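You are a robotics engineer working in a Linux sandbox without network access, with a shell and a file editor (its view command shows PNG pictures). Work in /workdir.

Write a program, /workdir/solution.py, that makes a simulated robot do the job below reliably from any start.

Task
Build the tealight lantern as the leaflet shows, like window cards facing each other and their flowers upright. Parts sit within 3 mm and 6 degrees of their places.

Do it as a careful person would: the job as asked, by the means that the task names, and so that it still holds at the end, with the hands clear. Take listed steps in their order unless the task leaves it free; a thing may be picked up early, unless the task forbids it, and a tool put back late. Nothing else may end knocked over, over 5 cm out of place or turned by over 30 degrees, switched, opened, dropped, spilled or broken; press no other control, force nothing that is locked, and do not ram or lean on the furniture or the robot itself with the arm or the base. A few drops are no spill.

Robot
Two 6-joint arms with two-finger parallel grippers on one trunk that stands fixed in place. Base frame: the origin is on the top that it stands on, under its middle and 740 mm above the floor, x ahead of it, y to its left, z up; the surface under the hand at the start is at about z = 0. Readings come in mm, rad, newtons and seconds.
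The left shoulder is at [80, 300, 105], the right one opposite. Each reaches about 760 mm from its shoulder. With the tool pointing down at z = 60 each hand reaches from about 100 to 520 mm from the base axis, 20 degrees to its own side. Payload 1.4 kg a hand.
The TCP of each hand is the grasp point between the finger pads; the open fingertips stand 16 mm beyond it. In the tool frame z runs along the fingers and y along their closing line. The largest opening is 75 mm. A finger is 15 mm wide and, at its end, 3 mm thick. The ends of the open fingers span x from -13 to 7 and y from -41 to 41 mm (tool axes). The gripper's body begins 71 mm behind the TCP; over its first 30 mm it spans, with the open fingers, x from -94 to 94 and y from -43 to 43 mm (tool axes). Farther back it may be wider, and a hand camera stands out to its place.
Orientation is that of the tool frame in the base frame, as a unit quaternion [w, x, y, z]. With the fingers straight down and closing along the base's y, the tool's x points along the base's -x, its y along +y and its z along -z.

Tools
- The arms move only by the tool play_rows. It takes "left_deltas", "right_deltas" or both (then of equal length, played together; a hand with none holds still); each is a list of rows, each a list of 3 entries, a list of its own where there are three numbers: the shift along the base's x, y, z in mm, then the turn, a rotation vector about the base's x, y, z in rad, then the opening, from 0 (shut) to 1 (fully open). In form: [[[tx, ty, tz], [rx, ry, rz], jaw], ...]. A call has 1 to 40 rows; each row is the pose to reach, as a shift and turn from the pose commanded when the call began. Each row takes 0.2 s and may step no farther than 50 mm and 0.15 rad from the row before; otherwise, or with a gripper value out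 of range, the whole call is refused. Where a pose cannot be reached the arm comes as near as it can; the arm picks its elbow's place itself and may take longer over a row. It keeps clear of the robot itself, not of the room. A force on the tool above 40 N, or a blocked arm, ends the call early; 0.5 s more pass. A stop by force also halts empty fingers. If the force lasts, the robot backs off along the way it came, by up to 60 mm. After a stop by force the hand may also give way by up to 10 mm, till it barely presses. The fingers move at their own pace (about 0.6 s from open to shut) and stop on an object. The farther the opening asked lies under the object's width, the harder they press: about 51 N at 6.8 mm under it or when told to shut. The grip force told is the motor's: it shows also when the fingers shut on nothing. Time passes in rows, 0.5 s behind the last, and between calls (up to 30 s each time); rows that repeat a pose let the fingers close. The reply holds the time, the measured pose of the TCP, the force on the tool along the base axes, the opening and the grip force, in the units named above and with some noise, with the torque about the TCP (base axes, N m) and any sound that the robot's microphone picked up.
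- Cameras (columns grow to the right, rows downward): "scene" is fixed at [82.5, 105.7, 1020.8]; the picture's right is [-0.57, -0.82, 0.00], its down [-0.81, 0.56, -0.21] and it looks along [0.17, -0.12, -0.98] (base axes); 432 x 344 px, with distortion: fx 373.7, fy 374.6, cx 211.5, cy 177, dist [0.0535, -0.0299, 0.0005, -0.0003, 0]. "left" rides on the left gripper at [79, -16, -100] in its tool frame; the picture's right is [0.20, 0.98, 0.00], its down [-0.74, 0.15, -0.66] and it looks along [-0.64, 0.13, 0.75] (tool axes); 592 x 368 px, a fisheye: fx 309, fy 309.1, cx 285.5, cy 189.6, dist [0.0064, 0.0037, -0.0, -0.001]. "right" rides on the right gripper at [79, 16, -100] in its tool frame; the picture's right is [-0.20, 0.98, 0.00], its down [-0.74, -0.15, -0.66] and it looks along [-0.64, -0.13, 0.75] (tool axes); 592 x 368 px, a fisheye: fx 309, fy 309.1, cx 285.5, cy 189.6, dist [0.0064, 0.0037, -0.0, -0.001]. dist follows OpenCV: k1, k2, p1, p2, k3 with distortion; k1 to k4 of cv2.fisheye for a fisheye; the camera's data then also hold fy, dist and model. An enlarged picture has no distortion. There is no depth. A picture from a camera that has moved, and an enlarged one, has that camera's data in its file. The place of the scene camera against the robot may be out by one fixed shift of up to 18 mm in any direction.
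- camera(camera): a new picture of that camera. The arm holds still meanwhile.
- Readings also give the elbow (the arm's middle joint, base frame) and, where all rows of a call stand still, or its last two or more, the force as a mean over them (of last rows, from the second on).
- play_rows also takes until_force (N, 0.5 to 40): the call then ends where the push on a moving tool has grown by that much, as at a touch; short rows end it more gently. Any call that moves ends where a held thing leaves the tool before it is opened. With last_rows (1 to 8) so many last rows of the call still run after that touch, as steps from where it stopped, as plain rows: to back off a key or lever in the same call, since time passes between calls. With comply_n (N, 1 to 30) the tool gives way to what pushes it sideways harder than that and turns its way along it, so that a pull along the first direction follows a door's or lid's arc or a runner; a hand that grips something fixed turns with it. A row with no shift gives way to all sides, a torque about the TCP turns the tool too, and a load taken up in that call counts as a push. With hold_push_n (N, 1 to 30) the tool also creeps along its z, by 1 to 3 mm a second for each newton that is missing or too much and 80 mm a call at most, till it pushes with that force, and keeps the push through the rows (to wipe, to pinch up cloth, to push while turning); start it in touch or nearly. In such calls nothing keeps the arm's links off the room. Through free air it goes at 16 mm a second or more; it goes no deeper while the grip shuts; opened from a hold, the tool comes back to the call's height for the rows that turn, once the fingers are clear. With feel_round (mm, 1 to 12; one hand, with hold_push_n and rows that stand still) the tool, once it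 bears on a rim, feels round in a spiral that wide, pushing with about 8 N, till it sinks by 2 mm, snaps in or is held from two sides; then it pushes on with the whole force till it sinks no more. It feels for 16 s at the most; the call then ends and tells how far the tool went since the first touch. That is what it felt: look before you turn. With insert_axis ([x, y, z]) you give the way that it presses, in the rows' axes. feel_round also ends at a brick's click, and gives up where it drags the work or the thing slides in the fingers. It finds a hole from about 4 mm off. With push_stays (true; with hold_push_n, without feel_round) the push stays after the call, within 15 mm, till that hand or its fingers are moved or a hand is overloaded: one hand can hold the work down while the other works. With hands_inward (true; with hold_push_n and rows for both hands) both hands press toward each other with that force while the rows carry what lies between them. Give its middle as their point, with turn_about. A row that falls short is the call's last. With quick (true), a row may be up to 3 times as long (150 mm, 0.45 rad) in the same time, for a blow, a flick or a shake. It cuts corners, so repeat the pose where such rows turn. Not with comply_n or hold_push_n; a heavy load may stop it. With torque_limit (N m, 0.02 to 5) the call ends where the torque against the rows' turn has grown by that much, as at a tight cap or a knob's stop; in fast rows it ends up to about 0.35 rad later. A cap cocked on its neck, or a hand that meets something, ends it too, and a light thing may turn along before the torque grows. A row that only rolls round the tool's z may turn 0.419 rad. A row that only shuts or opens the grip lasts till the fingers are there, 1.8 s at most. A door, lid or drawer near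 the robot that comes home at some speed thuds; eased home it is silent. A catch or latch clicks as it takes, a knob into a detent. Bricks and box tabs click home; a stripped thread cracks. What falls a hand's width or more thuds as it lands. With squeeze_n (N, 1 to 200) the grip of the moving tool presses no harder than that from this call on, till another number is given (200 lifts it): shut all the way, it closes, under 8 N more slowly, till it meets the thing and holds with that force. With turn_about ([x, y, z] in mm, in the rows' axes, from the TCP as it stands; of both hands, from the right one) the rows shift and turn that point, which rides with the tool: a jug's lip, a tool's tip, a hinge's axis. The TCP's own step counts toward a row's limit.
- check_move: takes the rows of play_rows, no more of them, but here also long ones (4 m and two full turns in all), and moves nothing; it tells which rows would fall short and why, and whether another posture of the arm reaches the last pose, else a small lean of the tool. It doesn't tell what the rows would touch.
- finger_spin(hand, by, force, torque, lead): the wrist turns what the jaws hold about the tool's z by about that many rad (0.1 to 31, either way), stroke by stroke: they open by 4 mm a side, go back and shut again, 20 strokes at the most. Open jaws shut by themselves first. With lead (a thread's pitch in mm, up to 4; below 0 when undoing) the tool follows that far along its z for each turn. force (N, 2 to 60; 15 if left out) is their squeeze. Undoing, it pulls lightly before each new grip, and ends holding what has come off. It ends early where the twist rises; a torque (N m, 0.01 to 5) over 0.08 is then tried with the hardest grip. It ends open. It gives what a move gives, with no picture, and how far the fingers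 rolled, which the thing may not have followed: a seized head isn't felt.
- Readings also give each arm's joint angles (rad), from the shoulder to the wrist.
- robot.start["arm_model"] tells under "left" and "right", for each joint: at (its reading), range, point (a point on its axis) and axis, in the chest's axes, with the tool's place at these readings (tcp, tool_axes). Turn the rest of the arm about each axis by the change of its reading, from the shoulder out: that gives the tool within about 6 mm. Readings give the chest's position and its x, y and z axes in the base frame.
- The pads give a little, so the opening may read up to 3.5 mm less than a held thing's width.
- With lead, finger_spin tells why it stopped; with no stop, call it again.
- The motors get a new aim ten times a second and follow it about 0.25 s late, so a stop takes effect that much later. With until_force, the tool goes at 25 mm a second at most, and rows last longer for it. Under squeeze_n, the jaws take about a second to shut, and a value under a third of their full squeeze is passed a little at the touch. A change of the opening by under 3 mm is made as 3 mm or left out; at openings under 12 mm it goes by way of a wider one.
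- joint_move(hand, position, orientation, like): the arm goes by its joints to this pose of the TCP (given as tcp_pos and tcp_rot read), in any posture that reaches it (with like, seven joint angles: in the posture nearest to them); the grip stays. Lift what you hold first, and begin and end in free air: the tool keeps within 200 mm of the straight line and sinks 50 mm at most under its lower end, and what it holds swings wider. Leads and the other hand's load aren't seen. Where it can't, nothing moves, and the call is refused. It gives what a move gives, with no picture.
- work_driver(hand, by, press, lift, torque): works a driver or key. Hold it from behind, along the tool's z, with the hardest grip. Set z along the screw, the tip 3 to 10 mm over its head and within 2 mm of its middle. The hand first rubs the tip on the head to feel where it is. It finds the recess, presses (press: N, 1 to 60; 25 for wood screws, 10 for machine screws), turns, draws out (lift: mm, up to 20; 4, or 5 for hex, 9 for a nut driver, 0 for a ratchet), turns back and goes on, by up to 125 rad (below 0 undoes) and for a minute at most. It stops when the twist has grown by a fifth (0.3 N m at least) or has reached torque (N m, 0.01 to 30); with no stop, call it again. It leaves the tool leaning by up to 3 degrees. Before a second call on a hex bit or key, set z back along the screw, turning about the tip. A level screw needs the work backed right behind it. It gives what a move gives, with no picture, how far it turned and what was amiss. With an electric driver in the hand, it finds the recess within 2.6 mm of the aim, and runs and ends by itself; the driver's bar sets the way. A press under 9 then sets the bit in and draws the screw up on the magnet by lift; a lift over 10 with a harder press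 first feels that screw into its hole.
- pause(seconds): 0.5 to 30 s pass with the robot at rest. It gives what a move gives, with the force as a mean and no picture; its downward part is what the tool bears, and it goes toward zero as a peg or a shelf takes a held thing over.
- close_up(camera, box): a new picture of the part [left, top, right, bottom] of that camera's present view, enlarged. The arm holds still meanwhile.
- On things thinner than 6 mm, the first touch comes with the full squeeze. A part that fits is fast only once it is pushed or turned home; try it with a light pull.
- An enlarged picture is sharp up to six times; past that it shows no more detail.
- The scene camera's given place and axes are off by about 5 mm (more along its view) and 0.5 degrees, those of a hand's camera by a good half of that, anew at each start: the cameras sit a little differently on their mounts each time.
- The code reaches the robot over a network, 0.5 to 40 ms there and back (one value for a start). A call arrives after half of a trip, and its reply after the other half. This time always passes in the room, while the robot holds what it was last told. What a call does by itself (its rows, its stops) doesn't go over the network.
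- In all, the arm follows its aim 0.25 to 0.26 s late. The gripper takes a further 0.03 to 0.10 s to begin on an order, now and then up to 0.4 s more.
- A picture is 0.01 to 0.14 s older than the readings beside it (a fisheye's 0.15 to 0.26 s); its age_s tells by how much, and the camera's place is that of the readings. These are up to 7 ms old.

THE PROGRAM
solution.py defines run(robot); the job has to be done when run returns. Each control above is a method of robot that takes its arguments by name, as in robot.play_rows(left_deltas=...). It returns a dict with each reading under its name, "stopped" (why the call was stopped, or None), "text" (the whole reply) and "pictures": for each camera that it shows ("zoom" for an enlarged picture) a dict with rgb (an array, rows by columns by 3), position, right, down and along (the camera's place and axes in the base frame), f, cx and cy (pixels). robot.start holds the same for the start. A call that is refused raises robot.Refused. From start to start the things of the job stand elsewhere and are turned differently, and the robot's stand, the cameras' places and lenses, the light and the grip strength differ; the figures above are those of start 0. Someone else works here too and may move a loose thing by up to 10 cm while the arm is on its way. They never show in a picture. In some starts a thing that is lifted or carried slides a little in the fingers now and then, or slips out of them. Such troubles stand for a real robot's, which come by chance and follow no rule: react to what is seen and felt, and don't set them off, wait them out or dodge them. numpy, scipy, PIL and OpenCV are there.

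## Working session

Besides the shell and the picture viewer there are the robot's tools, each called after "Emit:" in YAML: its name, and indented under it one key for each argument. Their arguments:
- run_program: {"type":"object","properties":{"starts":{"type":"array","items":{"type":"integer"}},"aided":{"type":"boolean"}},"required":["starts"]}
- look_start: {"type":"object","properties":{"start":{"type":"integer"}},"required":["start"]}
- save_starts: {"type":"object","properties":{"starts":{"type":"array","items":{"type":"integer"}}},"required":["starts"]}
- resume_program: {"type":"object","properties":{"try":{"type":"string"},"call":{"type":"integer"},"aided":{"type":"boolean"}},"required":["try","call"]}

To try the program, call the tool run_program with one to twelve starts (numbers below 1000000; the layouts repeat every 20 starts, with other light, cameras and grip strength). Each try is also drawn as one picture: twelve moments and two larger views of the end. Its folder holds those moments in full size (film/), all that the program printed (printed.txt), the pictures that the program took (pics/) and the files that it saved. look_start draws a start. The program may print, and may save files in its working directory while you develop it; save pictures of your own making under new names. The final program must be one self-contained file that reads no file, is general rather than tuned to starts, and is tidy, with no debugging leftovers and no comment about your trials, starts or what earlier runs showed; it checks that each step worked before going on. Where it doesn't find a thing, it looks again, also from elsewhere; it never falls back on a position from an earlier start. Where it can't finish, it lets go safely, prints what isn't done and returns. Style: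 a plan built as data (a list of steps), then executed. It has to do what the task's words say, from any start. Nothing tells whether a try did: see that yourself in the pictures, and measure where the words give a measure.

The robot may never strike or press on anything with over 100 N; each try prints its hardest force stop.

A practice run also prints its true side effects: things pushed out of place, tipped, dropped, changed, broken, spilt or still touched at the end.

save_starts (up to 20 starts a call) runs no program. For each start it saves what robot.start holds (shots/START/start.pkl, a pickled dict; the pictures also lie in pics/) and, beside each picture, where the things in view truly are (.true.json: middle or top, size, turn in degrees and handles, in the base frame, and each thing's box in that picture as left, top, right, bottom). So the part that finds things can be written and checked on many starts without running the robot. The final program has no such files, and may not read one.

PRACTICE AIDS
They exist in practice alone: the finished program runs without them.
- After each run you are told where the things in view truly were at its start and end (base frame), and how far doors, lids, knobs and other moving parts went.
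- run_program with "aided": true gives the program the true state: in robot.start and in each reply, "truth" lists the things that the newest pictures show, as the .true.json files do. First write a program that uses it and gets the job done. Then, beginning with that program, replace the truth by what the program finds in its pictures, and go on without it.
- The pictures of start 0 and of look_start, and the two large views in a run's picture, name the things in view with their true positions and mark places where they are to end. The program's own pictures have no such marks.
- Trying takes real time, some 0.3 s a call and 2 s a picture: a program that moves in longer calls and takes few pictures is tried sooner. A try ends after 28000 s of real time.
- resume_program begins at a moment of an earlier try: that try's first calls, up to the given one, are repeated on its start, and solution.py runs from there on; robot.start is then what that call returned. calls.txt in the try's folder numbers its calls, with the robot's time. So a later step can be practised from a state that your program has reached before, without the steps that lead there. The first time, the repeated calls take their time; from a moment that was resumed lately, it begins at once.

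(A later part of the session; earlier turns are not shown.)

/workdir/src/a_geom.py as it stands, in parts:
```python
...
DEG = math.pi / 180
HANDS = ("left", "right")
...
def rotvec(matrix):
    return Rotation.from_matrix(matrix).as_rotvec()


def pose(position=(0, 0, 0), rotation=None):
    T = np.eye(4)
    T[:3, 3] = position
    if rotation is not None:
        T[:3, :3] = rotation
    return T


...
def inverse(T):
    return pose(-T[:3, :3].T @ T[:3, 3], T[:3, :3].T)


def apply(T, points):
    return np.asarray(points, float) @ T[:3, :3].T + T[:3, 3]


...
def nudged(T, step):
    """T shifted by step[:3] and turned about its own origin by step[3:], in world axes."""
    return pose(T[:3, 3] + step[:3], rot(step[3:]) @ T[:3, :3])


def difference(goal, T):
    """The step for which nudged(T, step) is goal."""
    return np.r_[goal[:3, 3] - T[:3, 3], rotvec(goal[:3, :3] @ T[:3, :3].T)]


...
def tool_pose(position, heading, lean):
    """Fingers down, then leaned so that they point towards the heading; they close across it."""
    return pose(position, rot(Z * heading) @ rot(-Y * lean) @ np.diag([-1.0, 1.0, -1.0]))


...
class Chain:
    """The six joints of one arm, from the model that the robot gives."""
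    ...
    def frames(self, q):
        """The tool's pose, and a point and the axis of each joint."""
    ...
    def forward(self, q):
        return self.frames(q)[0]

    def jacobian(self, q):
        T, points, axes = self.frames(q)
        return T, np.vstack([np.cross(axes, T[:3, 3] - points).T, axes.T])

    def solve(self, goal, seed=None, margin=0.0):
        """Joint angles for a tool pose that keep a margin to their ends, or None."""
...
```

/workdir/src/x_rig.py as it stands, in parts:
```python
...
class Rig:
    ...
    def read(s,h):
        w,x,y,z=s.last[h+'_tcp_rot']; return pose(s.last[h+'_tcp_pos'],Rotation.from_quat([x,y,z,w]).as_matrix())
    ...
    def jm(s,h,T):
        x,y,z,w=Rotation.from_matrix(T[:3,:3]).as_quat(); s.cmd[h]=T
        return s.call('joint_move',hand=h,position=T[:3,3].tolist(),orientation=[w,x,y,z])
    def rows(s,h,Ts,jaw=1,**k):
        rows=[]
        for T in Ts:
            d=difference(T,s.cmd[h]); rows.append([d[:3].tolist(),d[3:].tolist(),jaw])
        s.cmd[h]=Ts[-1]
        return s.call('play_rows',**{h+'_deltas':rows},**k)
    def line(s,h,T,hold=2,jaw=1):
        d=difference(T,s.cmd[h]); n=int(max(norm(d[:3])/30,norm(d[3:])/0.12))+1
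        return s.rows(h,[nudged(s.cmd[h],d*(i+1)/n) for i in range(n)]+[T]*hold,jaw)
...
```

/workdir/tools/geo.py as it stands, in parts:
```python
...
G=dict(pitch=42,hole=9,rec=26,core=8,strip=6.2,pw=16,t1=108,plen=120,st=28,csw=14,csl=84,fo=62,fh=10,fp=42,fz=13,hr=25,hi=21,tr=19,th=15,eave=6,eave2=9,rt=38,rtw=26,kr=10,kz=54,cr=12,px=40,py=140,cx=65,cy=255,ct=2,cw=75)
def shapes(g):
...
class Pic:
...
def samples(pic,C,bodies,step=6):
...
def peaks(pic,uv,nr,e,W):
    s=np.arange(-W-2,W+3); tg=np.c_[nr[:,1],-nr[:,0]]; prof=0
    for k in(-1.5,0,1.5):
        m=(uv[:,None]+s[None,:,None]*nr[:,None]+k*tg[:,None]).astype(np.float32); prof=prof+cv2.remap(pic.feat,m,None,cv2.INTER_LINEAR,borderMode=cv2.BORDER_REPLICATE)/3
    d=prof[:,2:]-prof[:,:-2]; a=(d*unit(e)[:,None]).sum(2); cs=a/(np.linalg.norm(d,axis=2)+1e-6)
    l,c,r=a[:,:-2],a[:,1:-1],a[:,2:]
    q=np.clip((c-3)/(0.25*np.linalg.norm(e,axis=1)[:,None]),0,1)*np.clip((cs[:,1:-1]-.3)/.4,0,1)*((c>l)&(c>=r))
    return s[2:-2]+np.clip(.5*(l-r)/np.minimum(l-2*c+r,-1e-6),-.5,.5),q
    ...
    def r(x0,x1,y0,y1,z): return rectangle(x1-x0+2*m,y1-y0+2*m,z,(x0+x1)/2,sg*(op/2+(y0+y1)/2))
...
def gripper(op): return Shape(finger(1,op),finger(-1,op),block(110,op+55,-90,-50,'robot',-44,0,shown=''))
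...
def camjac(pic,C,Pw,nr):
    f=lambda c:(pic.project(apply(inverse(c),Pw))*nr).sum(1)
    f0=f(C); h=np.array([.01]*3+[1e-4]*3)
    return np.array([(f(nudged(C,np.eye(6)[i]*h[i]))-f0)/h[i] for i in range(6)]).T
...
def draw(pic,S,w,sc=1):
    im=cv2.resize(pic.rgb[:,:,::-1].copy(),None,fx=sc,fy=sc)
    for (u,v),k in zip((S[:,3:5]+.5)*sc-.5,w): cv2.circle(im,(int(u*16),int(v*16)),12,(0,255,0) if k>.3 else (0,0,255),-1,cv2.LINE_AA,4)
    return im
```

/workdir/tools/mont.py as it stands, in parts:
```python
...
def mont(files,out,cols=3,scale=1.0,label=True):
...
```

View /workdir/pics/v_004_start1.png

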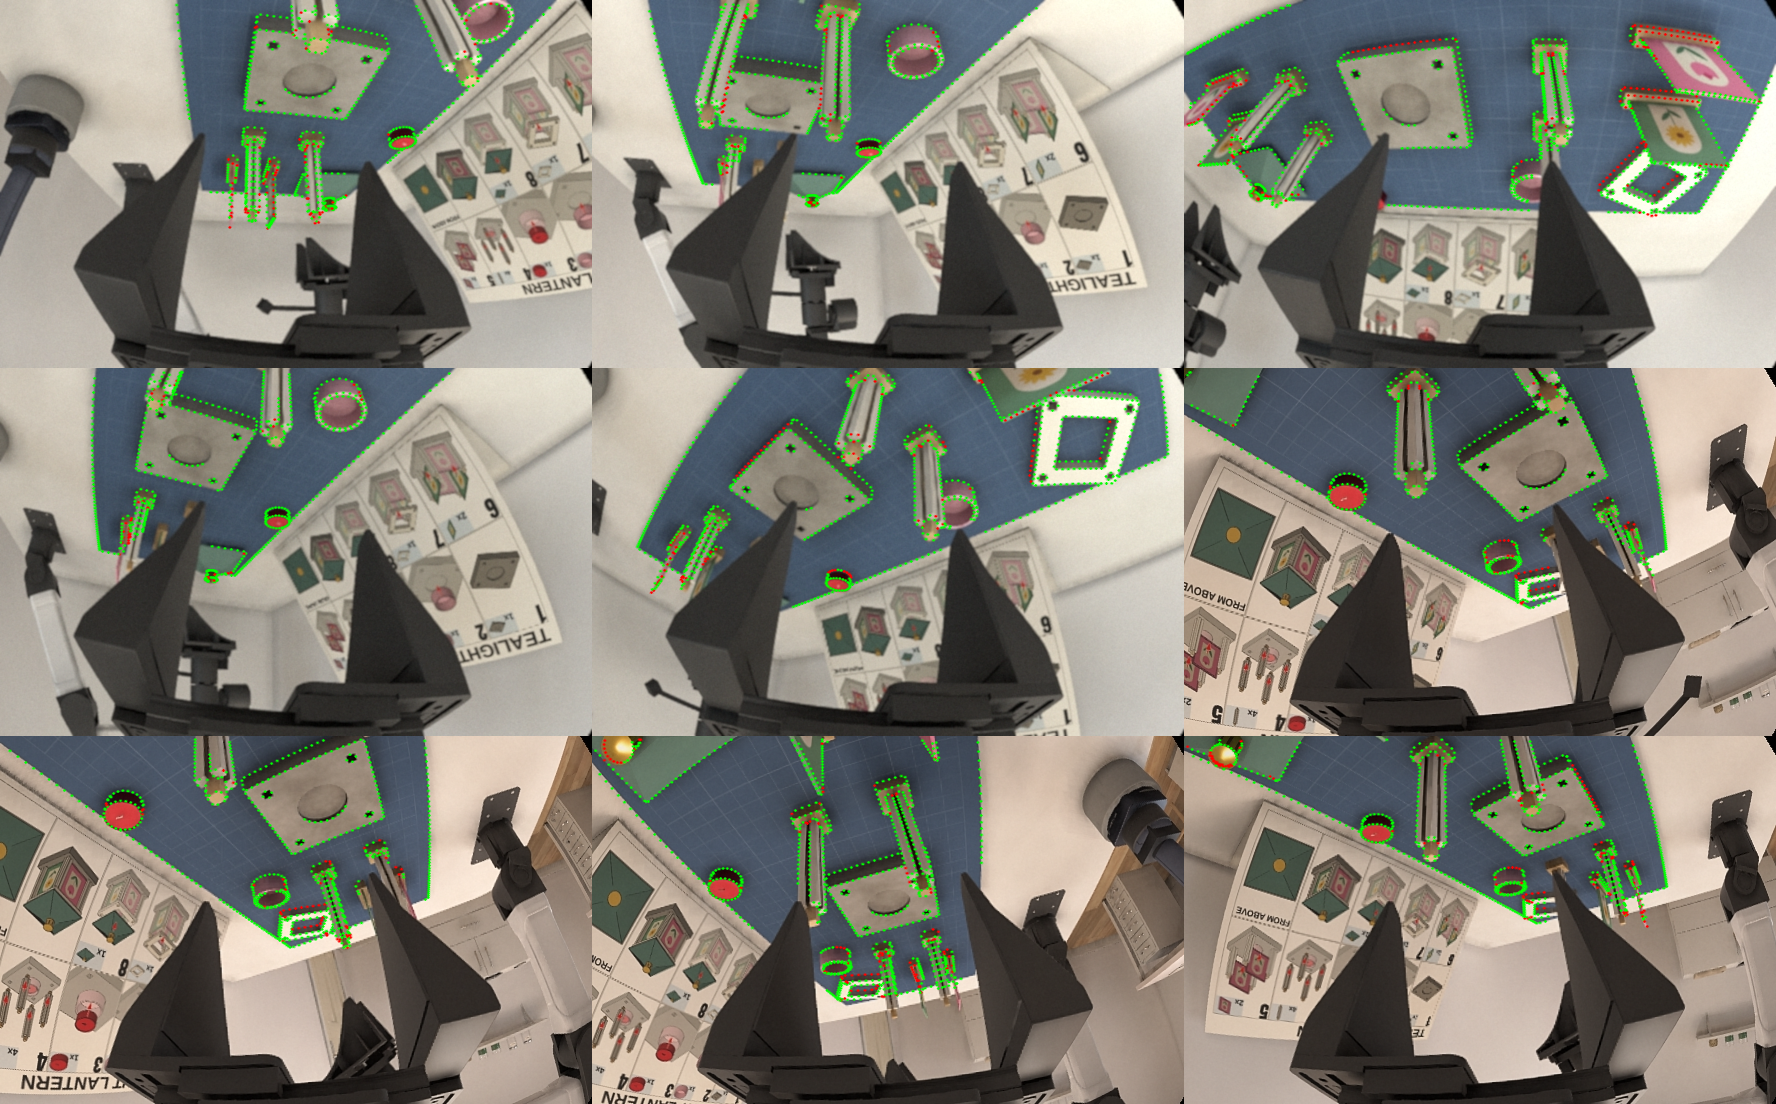

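```bash
cd /workdir; export OMP_NUM_THREADS=1 OPENBLAS_NUM_THREADS=1; cat > tools/geo2.py <<'EOF'
exec(open('/workdir/tools/geo.py').read())
import sys,time; sys.path.insert(0,'/workdir/tools'); from mont import mont
runs=['004_start0','004_start1','005_start10']; D=[pickle.load(open(f'/workdir/runs/{r}/views.pkl','rb')) for r in runs]
D[2]=(D[2][0],D[2][1],D[2][2][:6])
keys=list(G); extra=['rawdx','rawdy','rawf','biasraw','biaszoom']; ex=np.zeros(len(extra))
n=len(keys)+len(extra); bidx=[]; vidx=[]
for st,tp,vs in D:
    bidx.append(n); n+=6*len(tp); vidx.append(n); n+=6*len(vs)
    for v in vs: v['P']=[Pic(p) for p in v['pics']]
T0=[[T.copy() for _,T in d[1]] for d in D]
def sig(nm):
    if nm=='board': return np.array([.05,.05,.01,1e-5,1e-5,2e-4])
    if nm=='post': return np.array([2,2,.05,.03,.03,.05])
    if nm in('tulip','daisy'): return np.array([2,2,.1,.002,.05,.03])
    if nm=='frame': return np.array([2,2,.5,.02,.02,.03])
    return np.array([2,2,.02,3e-4,3e-4,.02 if nm in('base','roof') else 1e-4])
for it,(W,sg) in enumerate([(10,4),(8,3),(6,2),(5,1.5),(4,1.2),(4,1),(4,1)]):
    SH=shapes(G); SHd=[shapes({**G,k:G[k]+.02}) for k in keys]
    H=np.zeros((n,n)); b=np.zeros(n); ims=[]; rs=[]
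    for ri,(st,tp,vs) in enumerate(D):
        for vi,v in enumerate(vs):
            C=v['C']; bodies=[(SH[k],T) for k,T in tp]
            for pic in v['P']:
                S,e=samples(pic,C,bodies+[(gripper(v['op']),C@inverse(v['mount']))]); 
                if ri==2: m=np.array([tp[int(i)][0]!='frame' for i in S[:,0]]); S,e=S[m],e[m]
                if len(S)==0: continue
                pos,q=peaks(pic,S[:,3:5],S[:,5:7],e,W); nr=S[:,5:7]
                Jx=np.c_[nr*pic.fish,((S[:,3:5]-pic.c)*nr).sum(1)*pic.fish/300,-np.tanh(e[:,0]/40)*pic.fish,-np.tanh(e[:,0]/40)*(not pic.fish)]
                pos=pos-(Jx@ex)[:,None]
                w=q*np.exp(-.5*(pos/(sg*(.6 if pic.fish else 1)))**2); k=w.argmax(1); i=np.arange(len(k)); w=w[i,k]; r=pos[i,k]
                J=np.zeros((len(S),n)); J[:,len(keys):len(keys)+len(extra)]=Jx
                Pw=apply(C,S[:,7:10]); Jc=camjac(pic,C,Pw,nr); J[:,vidx[ri]+6*vi:vidx[ri]+6*vi+6]=Jc; g=-Jc[:,:3]
                for bi,(nm,T) in enumerate(tp):
                    m=np.nonzero(S[:,0]==bi)[0]
                    if not len(m): continue
                    J[m,bidx[ri]+6*bi:bidx[ri]+6*bi+6]=np.c_[g[m],np.cross(Pw[m]-T[:3,3],g[m])]
                    ei=S[m,1].astype(int); t=S[m,2:3]; E=SH[nm].edges[ei]
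                    for ki in range(len(keys)):
                        dE=(SHd[ki][nm].edges[ei]-E)/.02; J[m,ki]=(((dE[:,:3]*(1-t)+dE[:,3:6]*t)@T[:3,:3].T)*g[m]).sum(1)
                H+=J.T@(J*w[:,None]); b+=J.T@(w*r); rs+=list(r[w>.3])
                if not pic.fish: ims.append(draw(pic,S,w))
        for bi,(nm,T) in enumerate(tp):
            s=slice(bidx[ri]+6*bi,bidx[ri]+6*bi+6); H[s,s]+=np.diag(sig(nm)**-2.); b[s]+=difference(T0[ri][bi],T)/sig(nm)**2
    H+=np.eye(n)*.05; x=np.linalg.solve(H,b)
    for i,k in enumerate(keys): G[k]+=x[i]
    ex+=x[len(keys):len(keys)+len(extra)]
    for ri,(st,tp,vs) in enumerate(D):
        for bi in range(len(tp)): tp[bi][1]=nudged(tp[bi][1],x[bidx[ri]+6*bi:][:6])
        for vi,v in enumerate(vs): v['C']=nudged(v['C'],x[vidx[ri]+6*vi:][:6])
    print(it,len(rs),np.std(rs))
Hi=np.linalg.inv(H); sd=np.sqrt(np.diag(Hi))
print({k:'%.2f+-%.2f'%(G[k],sd[i]) for i,k in enumerate(keys)}); print(dict(zip(extra,ex.round(2))))
for ri,(st,tp,vs) in enumerate(D):
    B=[T for k,T in tp if k=='board'][0]
    if ri==1:
      for k,T in tp: M=inverse(B)@T; print(k,M[:3,3],rotvec(M[:3,:3])/DEG)
    for vi,v in enumerate(vs): del v['P']; s=slice(vidx[ri]+6*vi,vidx[ri]+6*vi+6); v['cov']=Hi[s,s]
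pickle.dump(D,open('/workdir/runs/ba.pkl','wb'))
mont([ims[i] for i in (14,-1,-2,-3,-7,-8)],'/workdir/pics/m.png',3)
EOF
time python3 tools/geo2.py
```

```text
0 72799 1.3179110906534603
1 72967 0.6049339893515023
2 71987 0.5292493855554652
3 70300 0.45481172700083
4 68324 0.3989227652503242
5 66602 0.35375883395196644
6 66563 0.3501160731500044
{'pitch': '42.05+-0.01', 'hole': '8.72+-0.02', 'rec': '26.06+-0.02', 'core': '7.91+-0.01', 'strip': '6.49+-0.01', 'pw': '15.99+-0.01', 't1': '107.98+-0.03', 'plen': '120.06+-0.03', 'st': '27.84+-0.02', 'csw': '17.84+-0.04', 'csl': '83.53+-0.25', 'fo': '62.16+-0.10', 'fh': '9.27+-0.15', 'fp': '42.06+-0.08', 'fz': '11.85+-0.09', 'hr': '25.59+-0.02', 'hi': '21.63+-0.04', 'tr': '18.32+-0.03', 'th': '16.21+-0.05', 'eave': '6.00+-4.47', 'eave2': '11.21+-0.07', 'rt': '38.63+-0.11', 'rtw': '29.46+-0.65', 'kr': '11.20+-0.05', 'kz': '57.06+-0.08', 'cr': '12.84+-0.04', 'px': '40.05+-0.01', 'py': '140.16+-0.02', 'cx': '65.01+-0.03', 'cy': '255.15+-0.13', 'ct': '2.14+-0.04', 'cw': '75.08+-0.15'}
{'rawdx': np.float64(-0.46), 'rawdy': np.float64(-0.51), 'rawf': np.float64(-0.02), 'biasraw': np.float64(0.23), 'biaszoom': np.float64(0.24)}
base [-35.01   0.01   7.97] [-0.02  0.   -0.02]
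holder [ 84.01 124.92   7.94] [  0.  -0. -36.]
tealight [ 131.67 -104.46    8.02] [-0. -0. 58.]
post [-75.   139.97  10.  ] [-0.11 -0.08  0.26]
post [  5.09 140.11  10.02] [-0.05 -0.12 -0.04]
post [ -75.08 -140.13    9.98] [-0.02 -0.08 -0.16]
post [   5.06 -140.24    9.98] [-0.05 -0.06 -0.59]
tulip [-100.1   255.26   10.06] [-0.05  0.79  0.08]
tulip [ -99.85 -255.08   10.  ] [ 0.02  0.59 -0.08]
daisy [-35.05 255.19  10.02] [0.   0.85 0.04]
daisy [ -34.78 -255.04   10.01] [0.04 0.71 0.11]
frame [ 82.26 282.44   9.14] [ -0.04  -0.01 -26.59]
roof [  81.03 -297.01    8.  ] [-0.   0.  94.9]
board [0. 0. 0.] [0. 0. 0.]
real	0m44.728s
user	0m43.782s
sys	0m0.823s
```

View /workdir/pics/m.png

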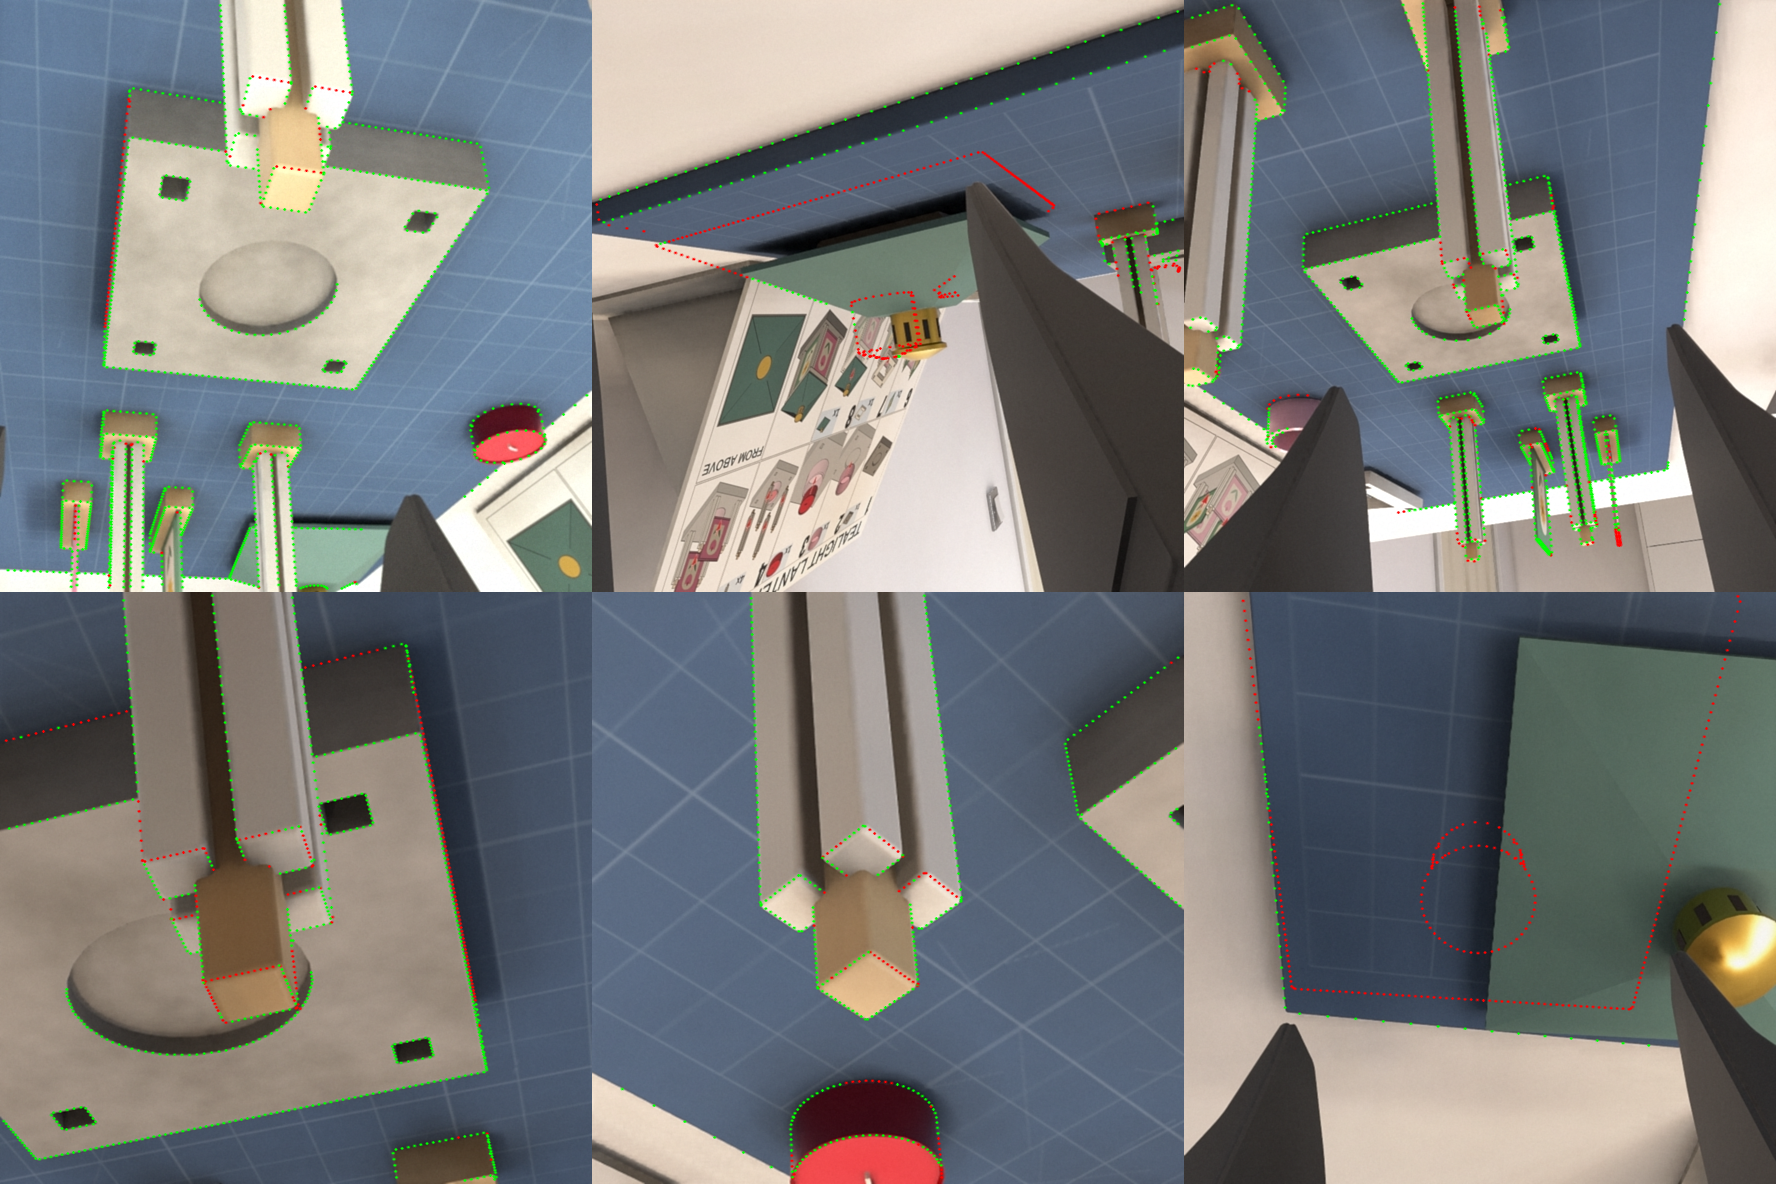

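```bash
cd /workdir
cat > tools/kin1.py <<'EOF'
exec(open('/workdir/tools/geo.py').read())
D=pickle.load(open('/workdir/runs/ba.pkl','rb'))
def grav(ch,q):
    T,p,a=ch.frames(q)
    ms=[(1,(p[1]+p[2])/2,1.47),(2,(p[2]+p[3])/2,.98),(3,(p[3]+p[4])/2,.47),(4,p[5],.4),(5,apply(T,[-44,0,-90]),.6)]
    return np.array([sum(np.cross(c-p[j],-Z*9.81*m)@a[j] for k,c,m in ms if k>=j)/1000 for j in range(6)])
for st,tp,vs in D[:2]:
  for h in HANDS:
    ch=Chain(st['arm_model'][h],pose((0,0,105))); V=[v for v in vs if v['h']==h]
    print(h,'mount',np.mean([v['mount'][:3,3] for v in V],0), 'fk err',np.mean([difference(v['Tr'],ch.forward(v['q'][ch.used])) for v in V],0)*[1,1,1,1e3,1e3,1e3],np.std([difference(v['Tr'],ch.forward(v['q'][ch.used])) for v in V],0)*[1,1,1,1e3,1e3,1e3])
    M=pose(np.mean([v['mount'][:3,3] for v in V],0),Rotation.from_matrix([v['mount'][:3,:3] for v in V]).mean().as_matrix())
    for terms in ('om','omg','omgb','omgbw','omgbws'):
        A=[];y=[]
        for v in V:
            Tr=Pic(v['pics'][0]).read@inverse(M); q=ch.solve(Tr,v['q'][ch.used],-1); T,J=ch.jacobian(q); qc=ch.solve(v['cmd'],q,-1)
            qt=ch.solve(v['C']@inverse(M),q,-1); d=J@(qt-q)
            Rb=np.kron(np.eye(2),T[:3,:3]); Wm=np.eye(6); Wm[:3,3:]=np.cross(np.eye(3),T[:3,3]-ch.points[0]).T
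            cols=dict(o=J*.03,m=Rb*[3,3,3,.006,.006,.006],g=J*grav(ch,q)*.005,b=J*np.sign(qc-q)*.005,w=Wm*[2,2,2,.01,.01,.01],s=J*(q-ch.at)*.01)
            A.append(np.hstack([cols[t] for t in terms])); y.append(d)
        w=np.tile([1/.2]*3+[1/.001]*3,len(V)); A=np.vstack(A); y=np.concatenate(y)
        x=np.linalg.solve((A*w[:,None]).T@(A*w[:,None])+np.eye(A.shape[1]),(A*w[:,None]).T@(y*w)); r=(y-A@x).reshape(-1,6)
        print('  ',terms,'res',r.std(0)*[1,1,1,1e3,1e3,1e3])
        if terms in('omgb',): print(x.reshape(-1,6)*np.array([[30]*6,[3,3,3,6,6,6],[5]*6,[5]*6]))
EOF
python3 tools/kin1.py
```

```text
left mount [  78.61  -16.4  -100.53] fk err [ 0.06  0.07  0.01  0.33  0.2  -0.21] [0.16 0.2  0.18 1.29 0.81 1.24]
   om res [0.61 0.84 1.11 3.56 1.9  3.32]
   omg res [0.59 0.83 1.11 3.64 1.51 3.33]
   omgb res [0.48 0.58 1.14 3.32 1.44 2.68]
[[15.66 10.39 13.33 10.14 58.8  16.1 ]
 [-2.61  0.17 -1.07 -8.72 -3.44 -0.67]
 [ 0.    0.22 -2.63  3.96  5.69  0.03]
 [-2.37  0.44  1.03 -0.32 -1.13 -1.37]]
   omgbw res [0.33 0.28 0.35 0.86 0.68 1.61]
   omgbws res [0.32 0.26 0.35 0.88 0.58 1.53]
right mount [ 78.87  16.4  -99.94] fk err [-0.09  0.08 -0.09 -0.    0.1   0.34] [0.27 0.18 0.26 0.95 0.85 1.21]
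   om res [0.43 0.52 0.54 3.27 1.67 3.14]
   omg res [0.34 0.52 0.46 2.76 1.83 2.97]
   omgb res [0.32 0.27 0.51 2.79 1.49 1.39]
[[  4.88  -4.   -20.02  -2.34  26.83  47.63]
 [ -1.75  -1.84  -0.38   4.96   2.08   2.23]
 [  0.     0.75   6.2    2.47  -6.03  -0.  ]
 [ -2.63   0.63   0.29  -0.58  -1.84  -2.39]]
   omgbw res [0.11 0.12 0.09 0.69 0.79 1.24]
   omgbws res [0.1  0.11 0.09 0.66 0.75 1.19]
left mount [  78.58  -16.36 -100.55] fk err [ 0.09 -0.03  0.16  0.02 -0.66 -0.36] [0.25 0.16 0.22 1.17 0.93 1.  ]
   om res [0.36 0.68 0.76 1.97 2.04 2.74]
   omg res [0.38 0.64 0.62 2.13 1.41 2.59]
   omgb res [0.3  0.54 0.58 1.84 1.55 0.97]
[[ 10.22 -19.51  57.78 -26.86  18.2   36.92]
 [  2.03  -1.14  -4.38  -8.92  -1.21  -1.28]
 [  0.     0.76  -6.56   8.6    8.31  -0.  ]
 [ -1.81   0.28  -0.59  -0.65  -1.51  -1.73]]
   omgbw res [0.16 0.18 0.2  0.5  0.93 1.04]
   omgbws res [0.16 0.17 0.19 0.51 0.82 0.52]
right mount [ 78.9   16.16 -99.89] fk err [-0.03  0.02  0.13  0.24  0.09  0.02] [0.22 0.23 0.21 1.05 1.01 0.95]
   om res [0.88 0.7  0.86 1.63 1.62 3.66]
   omg res [0.8  0.71 0.83 2.   1.48 3.66]
   omgb res [0.3  0.4  0.81 1.61 1.51 1.73]
[[-10.51  12.56 -17.69  25.02 -12.3  -12.23]
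 [  2.92  -1.96  -1.88   1.92   0.09  -0.14]
 [  0.    -0.01   3.14   2.34   4.49  -0.  ]
 [ -3.02  -0.04  -1.21  -0.44   0.37  -1.25]]
   omgbw res [0.27 0.21 0.16 0.77 1.   0.75]
   omgbws res [0.22 0.19 0.13 0.65 1.03 0.7 ]
```

```bash
cd /workdir; sed -e "s/for terms in (.*/for terms in ('omgbw','ombw','omgbt','ombt','omt'):/" -e "s/w=Wm\*\[2,2,2,.01,.01,.01\]/w=Wm*[20,20,20,.01,.01,.01],t=Wm*[20,20,20,0,0,0]/" -e "s/if terms in('omgb',).*/if terms in('omgbw',): print(x.reshape(-1,6)*np.array([[30]*6,[3,3,3,6,6,6],[5]*6,[5]*6,[20,20,20,10,10,10]])); J0=ch.jacobian(ch.at)[1]; print('offset effect at start',(J0@(x[:6]*.03+x[12:18]*.005*grav(ch,ch.at)))[:3],(J0@(x[:6]*.03))[:3],grav(ch,ch.at))/" tools/kin1.py > tools/kin2.py; python3 tools/kin2.py | grep -v mount
```

```text
   omgbw res [0.32 0.27 0.35 0.86 0.69 1.63]
[[ 15.64  14.94 -19.77  22.55  44.38  23.97]
 [ -2.97  -0.77  -2.    -2.38  -3.7   -0.82]
 [  0.     0.66   2.81   2.54  12.41  -0.01]
 [ -2.26  -0.91  -0.53  -0.65  -1.82  -1.86]
 [  7.76   0.94  -5.17   0.15 -27.49  -1.74]]
offset effect at start [-3.89  1.1  -4.36] [-0.75  1.05  0.24] [0.   8.37 4.93 0.09 0.01 0.  ]
   ombw res [0.31 0.3  0.39 1.07 1.47 1.66]
   omgbt res [0.45 0.4  1.09 3.2  1.42 2.62]
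   ombt res [0.44 0.44 1.09 3.26 1.72 2.62]
   omt res [0.52 0.55 1.1  3.41 1.81 3.3 ]
   omgbw res [0.1  0.13 0.09 0.68 0.8  1.24]
[[  0.27   1.46   6.74  -1.08  19.66  46.67]
 [ -1.23  -2.49  -0.56  -1.38   1.01   2.3 ]
 [  0.     0.64   1.62   2.93   4.2   -0.  ]
 [ -2.42  -0.58  -0.35  -0.65  -2.26  -2.41]
 [  2.03   0.74  -0.65  -2.92 -16.61   0.03]]
offset effect at start [-2.85 -1.15 -5.25] [-1.16 -1.13 -1.92] [ 0.    8.43  4.91  0.08  0.01 -0.  ]
   ombw res [0.11 0.14 0.1  0.9  0.84 1.25]
   omgbt res [0.32 0.23 0.53 2.72 1.42 1.42]
   ombt res [0.31 0.23 0.57 2.9  1.33 1.43]
   omt res [0.38 0.5  0.55 3.17 1.43 3.15]
   omgbw res [0.15 0.18 0.21 0.5  0.93 1.06]
[[  3.8    0.52  -8.25  -8.85  14.24  33.33]
 [  1.54  -0.5   -1.89  -3.86  -1.69  -1.24]
 [  0.     0.44   0.73   6.08  10.7   -0.01]
 [ -2.52  -0.89  -0.59  -0.51  -1.51  -2.11]
 [ -2.65   1.24  -2.86   2.44 -10.6   -0.42]]
offset effect at start [ 3.11 -0.4  -0.76] [ 3.89 -0.42  1.13] [0.   8.4  4.91 0.09 0.01 0.  ]
   ombw res [0.17 0.21 0.18 0.65 1.2  1.32]
   omgbt res [0.26 0.25 0.43 1.38 1.48 0.99]
   ombt res [0.27 0.27 0.44 1.5  1.43 1.  ]
   omt res [0.31 0.55 0.49 1.86 1.92 2.77]
   omgbw res [0.27 0.2  0.15 0.75 1.   0.74]
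[[ -6.2    4.74   8.86  21.09 -23.79  -3.6 ]
 [  3.35  -0.92  -2.38  -0.17  -0.17   0.02]
 [  0.     0.47   0.03   4.15   6.15  -0.  ]
 [ -2.57  -0.42  -0.08  -0.29  -0.4   -1.82]
 [  6.62  -2.09  -0.34  -8.05 -14.27  -0.69]]
offset effect at start [-6.93  1.62 -3.57] [-6.9   1.63 -2.3 ] [ 0.    8.43  4.91  0.08  0.01 -0.  ]
   ombw res [0.28 0.24 0.17 0.89 1.14 0.75]
   omgbt res [0.34 0.23 0.8  1.36 1.44 1.71]
   ombt res [0.35 0.24 0.8  1.57 1.47 1.78]
   omt res [0.73 0.68 0.88 1.66 1.56 3.68]
```

```bash
cd /workdir
cat > tools/stiff.py <<'EOF'
exec(open('/workdir/tools/geo.py').read())
for run in('004_start0','004_start1'):
  log=pickle.load(open(f'/workdir/runs/{run}/log.pkl','rb')); st=log[0][2]
  for h in HANDS:
    ch=Chain(st['arm_model'][h],pose((0,0,105))); A=[];B=[];P=[]
    for name,k,r,cmd in log:
        if name=='play_rows' and h+'_deltas' in k:
            q=np.array(r[h+'_joint angles'])[ch.used]; T,J=ch.jacobian(q); qc=ch.solve(cmd[h],q,-1)
            A.append(qc-q); B.append(-J.T@np.r_[np.array(r[h+'_wrist_force'])/1000,r[h+'_ft_torque']])
        elif name=='play_rows': P.append(r[h+'_tcp_pos']+r[h+'_elbow'])
    A=np.array(A);B=np.array(B)
    print(run,h,np.array([np.polyfit(A[:,j],B[:,j],1) for j in range(6)]).T.ravel(),'band',np.percentile(A,[3,97],axis=0).ravel().round(3)*1000,'rest noise',np.std(P[-50:],0))
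EOF
python3 tools/stiff.py
cat > src/x_exp3.py <<'EOF'
def qest(g,h):
    ch=g.ch[h]; q=g.q(h); T,J=ch.jacobian(q); d=difference(g.read(h),T); w=np.array([1/.1]*3+[1/.0008]*3)
    A=np.vstack([J*w[:,None],np.eye(6)/.0003]); return q+np.linalg.lstsq(A,np.r_[d*w,np.zeros(6)],rcond=None)[0]
def run(robot):
    np.set_printoptions(suppress=True,linewidth=200,precision=1)
    g=Rig(robot); h='left'; ch=g.ch[h]
    base=np.array([t for t in robot.start['truth'] if t['name']=='lantern base'][0]['centre'])
    play=lambda qs: g.rows(h,[ch.forward(q) for q in qs])
    try:
        g.jm(h,tool_pose((380,300,200),0,25*DEG))
        T=tool_pose((base[0],base[1]+42,165),-90*DEG,22*DEG); g.line(h,T,3); q0=ch.solve(T)
        band=np.array([7,18,18,16,12,12])*1e-3
        for nrow,back in ((1,.012),(3,.012),(2,.025)):
          for sg in (1,-1):
            out=[]
            for off in [0,0,1,2,3,0,-1,-2]:
                q=q0+off*1e-3; b=q-sg*(2*band+back)
                play([(q+b)/2,b,b]+[b+(q-b)*(i+1)/nrow for i in range(nrow)]+[q]*2); out.append((qest(g,h)-q)*1e3)
            print('hop',nrow,back,sg,np.mean(out,0),np.std(out,0).round(2).tolist())
        for j in (0,3,4,2):
          for sg in (1,-1):
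            out=[]; e=np.eye(6)[j]; play([q0+.04*sg*-1,q0+.04*sg*-1,q0+band*sg,q0+band*sg,q0+band*sg,q0+band*sg,q0]); prev=qest(g,h); rest=q0.copy()
            for amp in np.arange(0.9,3.0,.2):
                rest[j]=prev[j]
                play([rest+e*sg*band*amp,rest,rest]); q=qest(g,h); out.append((q-prev)[j]*1e3); prev=q
            print('pulse',j,sg,np.array(out))
        out=[]
        for k in range(6):
            q=q0+np.random.default_rng(k).normal(0,.004,6)
            play([q+band*a*(-1)**i for i,a in enumerate(np.linspace(3,0.8,30))]+[q]); out.append((qest(g,h)-q)*1e3)
        print('dither',np.mean(out,0),np.std(out,0).round(2).tolist())
    finally:
        pickle.dump(g.log,open('log.pkl','wb'))
EOF
cat src/a_geom.py src/x_rig.py src/x_exp3.py > solution.py
```

```text
004_start0 left [ 18.33 -18.36  53.14 -29.78   0.96   3.59   0.06  -0.16   0.11  -0.07  -0.02  -0.  ] band [ -8. -23. -25. -17. -15. -12.   6.  17.  17.  18.  12.  14.] rest noise [0.26 0.06 0.13 0.55 0.1  0.  ]
004_start0 right [ 17.33 -18.93  48.55  -1.66  -2.58   4.41  -0.04  -0.12  -0.03  -0.1   -0.03  -0.02] band [ -8. -18. -22. -19. -14. -14.  10.  13.  19.  13.  11.  14.] rest noise [0.05 0.04 0.   0.   0.   0.  ]
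004_start1 left [ 26.07 -18.47  49.22 -14.69  -0.3    4.08  -0.02  -0.06   0.07  -0.13   0.    -0.01] band [ -9. -20. -21. -14. -13. -12.   8.  15.  16.  15.   9.  12.] rest noise [0.25 0.05 0.05 0.   0.   0.  ]
004_start1 right [ 27.43 -27.07  58.69 -32.31  -2.76   5.33   0.01  -0.05   0.23  -0.08  -0.03   0.  ] band [ -9. -21. -26. -14. -13. -14.   8.  22.  14.  17.   9.  12.] rest noise [0. 0. 0. 0. 0. 0.]
```

Emit:
run_program:
  starts: [0]
  aided: true

```text
start 0: the program crashed; ended at 17 s after 10 calls; force stops 0; side effects: none; picture: runs/006_start0/film.png
truly, at the start (base frame, mm): lantern base middle [260.0, -57.0, 18.0], turned -91.0 degrees; frosted holder middle [384.0, -153.0, 21.0], turned 116.0 degrees; cherry tealight middle [409.0, -75.0, 17.0], turned 95.0 degrees; grooved post middle [221.0, 83.0, 70.0], turned -91.0 degrees; grooved post middle [301.0, 82.0, 70.0], turned -91.0 degrees; grooved post middle [218.0, -197.0, 70.0], turned -91.0 degrees; grooved post middle [298.0, -198.0, 70.0], turned -91.0 degrees; tulip window card middle [198.0, 199.0, 57.0], turned -91.0 degrees; tulip window card middle [192.0, -311.0, 57.0], turned -91.0 degrees; daisy window card middle [263.0, 198.0, 57.0], turned -91.0 degrees; daisy window card middle [257.0, -312.0, 57.0], turned -91.0 degrees; square frame middle [393.0, 189.0, 15.0], turned 68.0 degrees; lantern roof middle [384.0, -315.0, 39.0], turned -75.0 degrees; blue project board middle [295.0, -57.0, 11.0], turned -91.0 degrees; leaflet middle [584.0, -50.0, 133.0], turned -90.0 degrees
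truly, at the end (base frame, mm): lantern base middle [260.0, -57.0, 18.0], turned -91.0 degrees; frosted holder middle [384.0, -153.0, 21.0], turned 116.0 degrees; cherry tealight middle [409.0, -75.0, 17.0], turned 95.0 degrees; grooved post middle [221.0, 83.0, 70.0], turned -91.0 degrees; grooved post middle [301.0, 82.0, 70.0], turned -91.0 degrees; grooved post middle [218.0, -197.0, 70.0], turned -91.0 degrees; grooved post middle [298.0, -198.0, 70.0], turned -91.0 degrees; tulip window card middle [192.0, -311.0, 57.0], turned -91.0 degrees; daisy window card middle [263.0, 198.0, 57.0], turned -91.0 degrees; daisy window card middle [257.0, -312.0, 57.0], turned -91.0 degrees; square frame middle [393.0, 189.0, 15.0], turned 68.0 degrees; lantern roof middle [384.0, -315.0, 39.0], turned -75.0 degrees; blue project board middle [295.0, -57.0, 11.0], turned -91.0 degrees; leaflet middle [584.0, -50.0, 133.0], turned -90.0 degrees
Traceback (most recent call last):
  File "solution.py", line 173, in run
    play([(q+b)/2,b,b]+[b+(q-b)*(i+1)/nrow for i in range(nrow)]+[q]*2); out.append((qest(g,h)-q)*1e3)
    ~~~~^^^^^^^^^^^^^^^^^^^^^^^^^^^^^^^^^^^^^^^^^^^^^^^^^^^^^^^^^^^^^^^
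  File "solution.py", line 163, in <lambda>
    play=lambda qs: g.rows(h,[ch.forward(q) for q in qs])
                    ~~~~~~^^^^^^^^^^^^^^^^^^^^^^^^^^^^^^^
  File "solution.py", line 149, in rows
    return s.call('play_rows',**{h+'_deltas':rows},**k)
           ~~~~~~^^^^^^^^^^^^^^^^^^^^^^^^^^^^^^^^^^^^^^
  File "solution.py", line 136, in call
    r=getattr(s.r,name)(**k); s.last.update(r)
Refused: row 4 steps farther than a row can; nothing moved
```

```bash
cd /workdir; sed -i 's/for nrow,back in ((1,.012),(3,.012),(2,.025)):/for nrow,back in ((2,.012),(5,.012),(2,.025),(2,.006)):/; s/play(\[q0+.04\*sg\*-1,q0+.04\*sg\*-1,/play([q0,q0+.04*sg*-1,q0+.04*sg*-1,q0,/; s/np.linspace(3,0.8,30))\]+\[q\])/np.linspace(2.6,0.8,30))]+[q],quick=True)/; s/play=lambda qs: g.rows(h,\[ch.forward(q) for q in qs\])/play=lambda qs,**k: g.rows(h,[ch.forward(q) for q in qs],**k)/' src/x_exp3.py; cat src/a_geom.py src/x_rig.py src/x_exp3.py > solution.py
```

```text
(no output)
```

Emit:
run_program:
  starts: [0]
  aided: true

```text
start 0: the program ran to its end; ended at 295 s after 168 calls; force stops 0; side effects: none; picture: runs/007_start0/film.png
truly, at the start (base frame, mm): lantern base middle [260.0, -57.0, 18.0], turned -91.0 degrees; frosted holder middle [384.0, -153.0, 21.0], turned 116.0 degrees; cherry tealight middle [409.0, -75.0, 17.0], turned 95.0 degrees; grooved post middle [221.0, 83.0, 70.0], turned -91.0 degrees; grooved post middle [301.0, 82.0, 70.0], turned -91.0 degrees; grooved post middle [218.0, -197.0, 70.0], turned -91.0 degrees; grooved post middle [298.0, -198.0, 70.0], turned -91.0 degrees; tulip window card middle [198.0, 199.0, 57.0], turned -91.0 degrees; tulip window card middle [192.0, -311.0, 57.0], turned -91.0 degrees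; daisy window card middle [263.0, 198.0, 57.0], turned -91.0 degrees; daisy window card middle [257.0, -312.0, 57.0], turned -91.0 degrees; square frame middle [393.0, 189.0, 15.0], turned 68.0 degrees; lantern roof middle [384.0, -315.0, 39.0], turned -75.0 degrees; blue project board middle [295.0, -57.0, 11.0], turned -91.0 degrees; leaflet middle [584.0, -50.0, 133.0], turned -90.0 degrees
truly, at the end (base frame, mm): lantern base middle [260.0, -57.0, 18.0], turned -91.0 degrees; frosted holder middle [384.0, -153.0, 21.0], turned 116.0 degrees; cherry tealight middle [409.0, -75.0, 17.0], turned 95.0 degrees; grooved post middle [221.0, 83.0, 70.0], turned -91.0 degrees; grooved post middle [301.0, 82.0, 70.0], turned -91.0 degrees; grooved post middle [218.0, -197.0, 70.0], turned -91.0 degrees; grooved post middle [298.0, -198.0, 70.0], turned -91.0 degrees; tulip window card middle [192.0, -311.0, 57.0], turned -91.0 degrees; daisy window card middle [263.0, 198.0, 57.0], turned -91.0 degrees; daisy window card middle [257.0, -312.0, 57.0], turned -91.0 degrees; square frame middle [393.0, 189.0, 15.0], turned 68.0 degrees; lantern roof middle [384.0, -315.0, 39.0], turned -75.0 degrees; blue project board middle [295.0, -57.0, 11.0], turned -91.0 degrees; leaflet middle [584.0, -50.0, 133.0], turned -90.0 degrees
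hop 2 0.012 1 [ -6.  -17.8 -14.1 -10.8 -12.7 -11.8] [1.64, 3.19, 4.7, 2.01, 1.52, 1.82]
hop 2 0.012 -1 [ 6.2 23.5 17.6 15.  13.  12.9] [1.87, 1.05, 3.57, 2.29, 2.79, 1.8]
hop 5 0.012 1 [ -6.7 -19.3 -10.7 -16.  -13.6 -13.6] [1.91, 1.94, 3.1, 1.9, 1.5, 1.72]
hop 5 0.012 -1 [ 6.7 23.1 19.7 14.2 14.6 13.5] [1.27, 2.2, 3.66, 1.88, 1.42, 3.32]
hop 2 0.025 1 [ -2.9 -21.3  -6.4 -14.8 -10.7  -9.1] [1.72, 2.53, 4.79, 2.47, 2.52, 3.16]
hop 2 0.025 -1 [ 3.7 20.8 15.9 15.9 12.5 11.5] [1.79, 5.66, 6.48, 3.43, 1.1, 3.05]
hop 2 0.006 1 [ -6.3 -18.7  -7.  -14.9 -12.3 -12.4] [1.77, 2.19, 3.75, 3.77, 1.59, 1.52]
hop 2 0.006 -1 [ 4.9 20.6 20.8 13.  12.2 12.1] [0.88, 3.79, 7.49, 4.21, 1.32, 1.16]
pulse 0 1 [-1.5 -0.9  0.1  0.3 -0.3 -0.2  0.1  0.   0.4  0.1  3.7]
pulse 0 -1 [-2.  -0.1 -2.  -4.8 -4.9 -4.  -3.5 -3.8 -0.8 -2.5 -2.1]
pulse 3 1 [-0.1  1.8  0.   0.1  1.9  1.9  5.5  7.   4.7  6.9  7.2]
pulse 3 -1 [ -0.1  -0.    0.   -0.1  -1.8  -2.8  -4.4  -6.9  -6.8 -11.9 -10.6]
pulse 4 1 [-2.  -0.1 -0.  -0.   0.1 -0.   1.8  2.1  3.1  3.8  3.3]
pulse 4 -1 [-0.1 -0.1  0.   0.  -0.  -0.   0.1 -3.7 -3.1 -6.3 -4.8]
pulse 2 1 [ 0.1  0.1  1.9  1.8 -0.2  2.9  5.5  5.   9.1  5.1  8.4]
pulse 2 -1 [-0.1 -0.   0.2 -0.1 -3.7 -0.  -3.7 -3.2 -0.1 -8.1 -6.1]
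dither [-0.5  4.5  0.3  2.9  3.5 -0.9] [0.91, 3.91, 5.57, 2.93, 2.37, 1.36]
```

```bash
cd /workdir; cat > tools/quant.py <<'EOF'
exec(open('/workdir/tools/geo.py').read())
for run in('007_start0','004_start1','005_start10'):
  log=pickle.load(open(f'/workdir/runs/{run}/log.pkl','rb')); st=log[0][2]
  for h in HANDS:
    ch=Chain(st['arm_model'][h],pose((0,0,105))); Q=[]
    for name,k,r,cmd in log:
        if name=='play_rows' and h+'_deltas' in k: Q.append(np.array(r[h+'_joint angles'])[ch.used])
    if len(Q)<10: continue
    Q=np.array(Q); ps=np.linspace(.00115,.0035,40000)
    o=[]
    for j in range(6):
        u=np.unique(Q[:,j]); z=np.exp(2j*np.pi*u[None]/ps[:,None]).mean(1); s=z.real; o.append('%.4f(%.2f)'%(ps[s.argmax()]*1e3,s.max()))
    print(run,h,o)
    if run=='007_start0':
        for j in (0,2,3): print((np.unique(Q[:,j])*1000).round().astype(int))
log=pickle.load(open(f'/workdir/runs/007_start0/log.pkl','rb'))
c=[r['clock'] for n,k,r,_ in log]; print(np.diff(c)[:40].round(1)); print(log[5][2]['text'][-300:])
print([r['chest position'] for n,k,r,_ in log[:12]])
EOF
python3 tools/quant.py
```

```text
007_start0 left ['2.3249(0.57)', '1.7575(0.53)', '2.3615(0.54)', '2.3324(0.55)', '2.3377(0.58)', '2.3713(0.52)']
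[944 946 948 949 953 956 960 962 963 965 967 969 970 972 974 976 977 979 981 983]
[1361 1367 1372 1374 1375 1377 1379 1381 1382 1384 1386 1388 1389 1391 1393 1395 1396 1398 1400 1401 1403 1405 1407 1408 1410 1412 1414 1415 1417 1419 1422 1431]
[1133 1143 1155 1162 1166 1168 1169 1171 1173 1175 1176 1178 1180 1182 1183 1185 1187 1189 1190 1192 1194 1196 1197 1199 1201 1203 1204 1206 1210 1213 1220]
004_start1 left ['2.3418(0.57)', '1.7444(0.49)', '2.3417(0.54)', '2.3688(0.61)', '2.3418(0.63)', '2.3415(0.48)']
004_start1 right ['2.9290(0.46)', '2.3423(0.43)', '2.3417(0.50)', '1.7479(0.56)', '1.7453(0.61)', '2.4197(0.43)']
005_start10 right ['2.3416(0.63)', '3.4794(0.52)', '2.3415(0.62)', '1.7453(0.56)', '2.3416(0.61)', '1.7450(0.70)']
[1.  4.  1.9 1.9 1.9 1.9 1.9 2.  1.9 1.9 1.9 1.9 2.  2.  1.9 1.9 1.9 2.  2.5 2.5 2.5 2.5 2.6 2.5 2.5 2.5 2.5 2.5 2.6 2.5 2.5 2.5 2.5 2.6 1.9 1.9 1.9 1.9 2.  2. ]
ing: 75.0
right_grasp_force: 0.1
right_joint angles: [0.009, 0.442, 0.0, 1.286, 1.424, 1.559, 0.012]
right_elbow: [192.9, -298.9, 344.0]
left joints allow a turn about the tool's z of: [1.396, -2.793]
chest position: [-0.0, -0.0, 105.1]
chest axes: [[1.0, 0.0, 0.0], [0.0, 1.0, 0.0], [0.0, 0.0, 1.0]]
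[[-0.0, -0.0, 105.1], [-0.0, -0.0, 105.1], [-0.0, -0.0, 105.1], [-0.0, -0.0, 105.1], [-0.0, -0.0, 105.1], [-0.0, -0.0, 105.1], [-0.0, -0.0, 105.1], [-0.0, -0.0, 105.1], [-0.0, -0.0, 105.1], [-0.0, -0.0, 105.1], [-0.0, -0.0, 105.1], [-0.0, -0.0, 105.1]]
```

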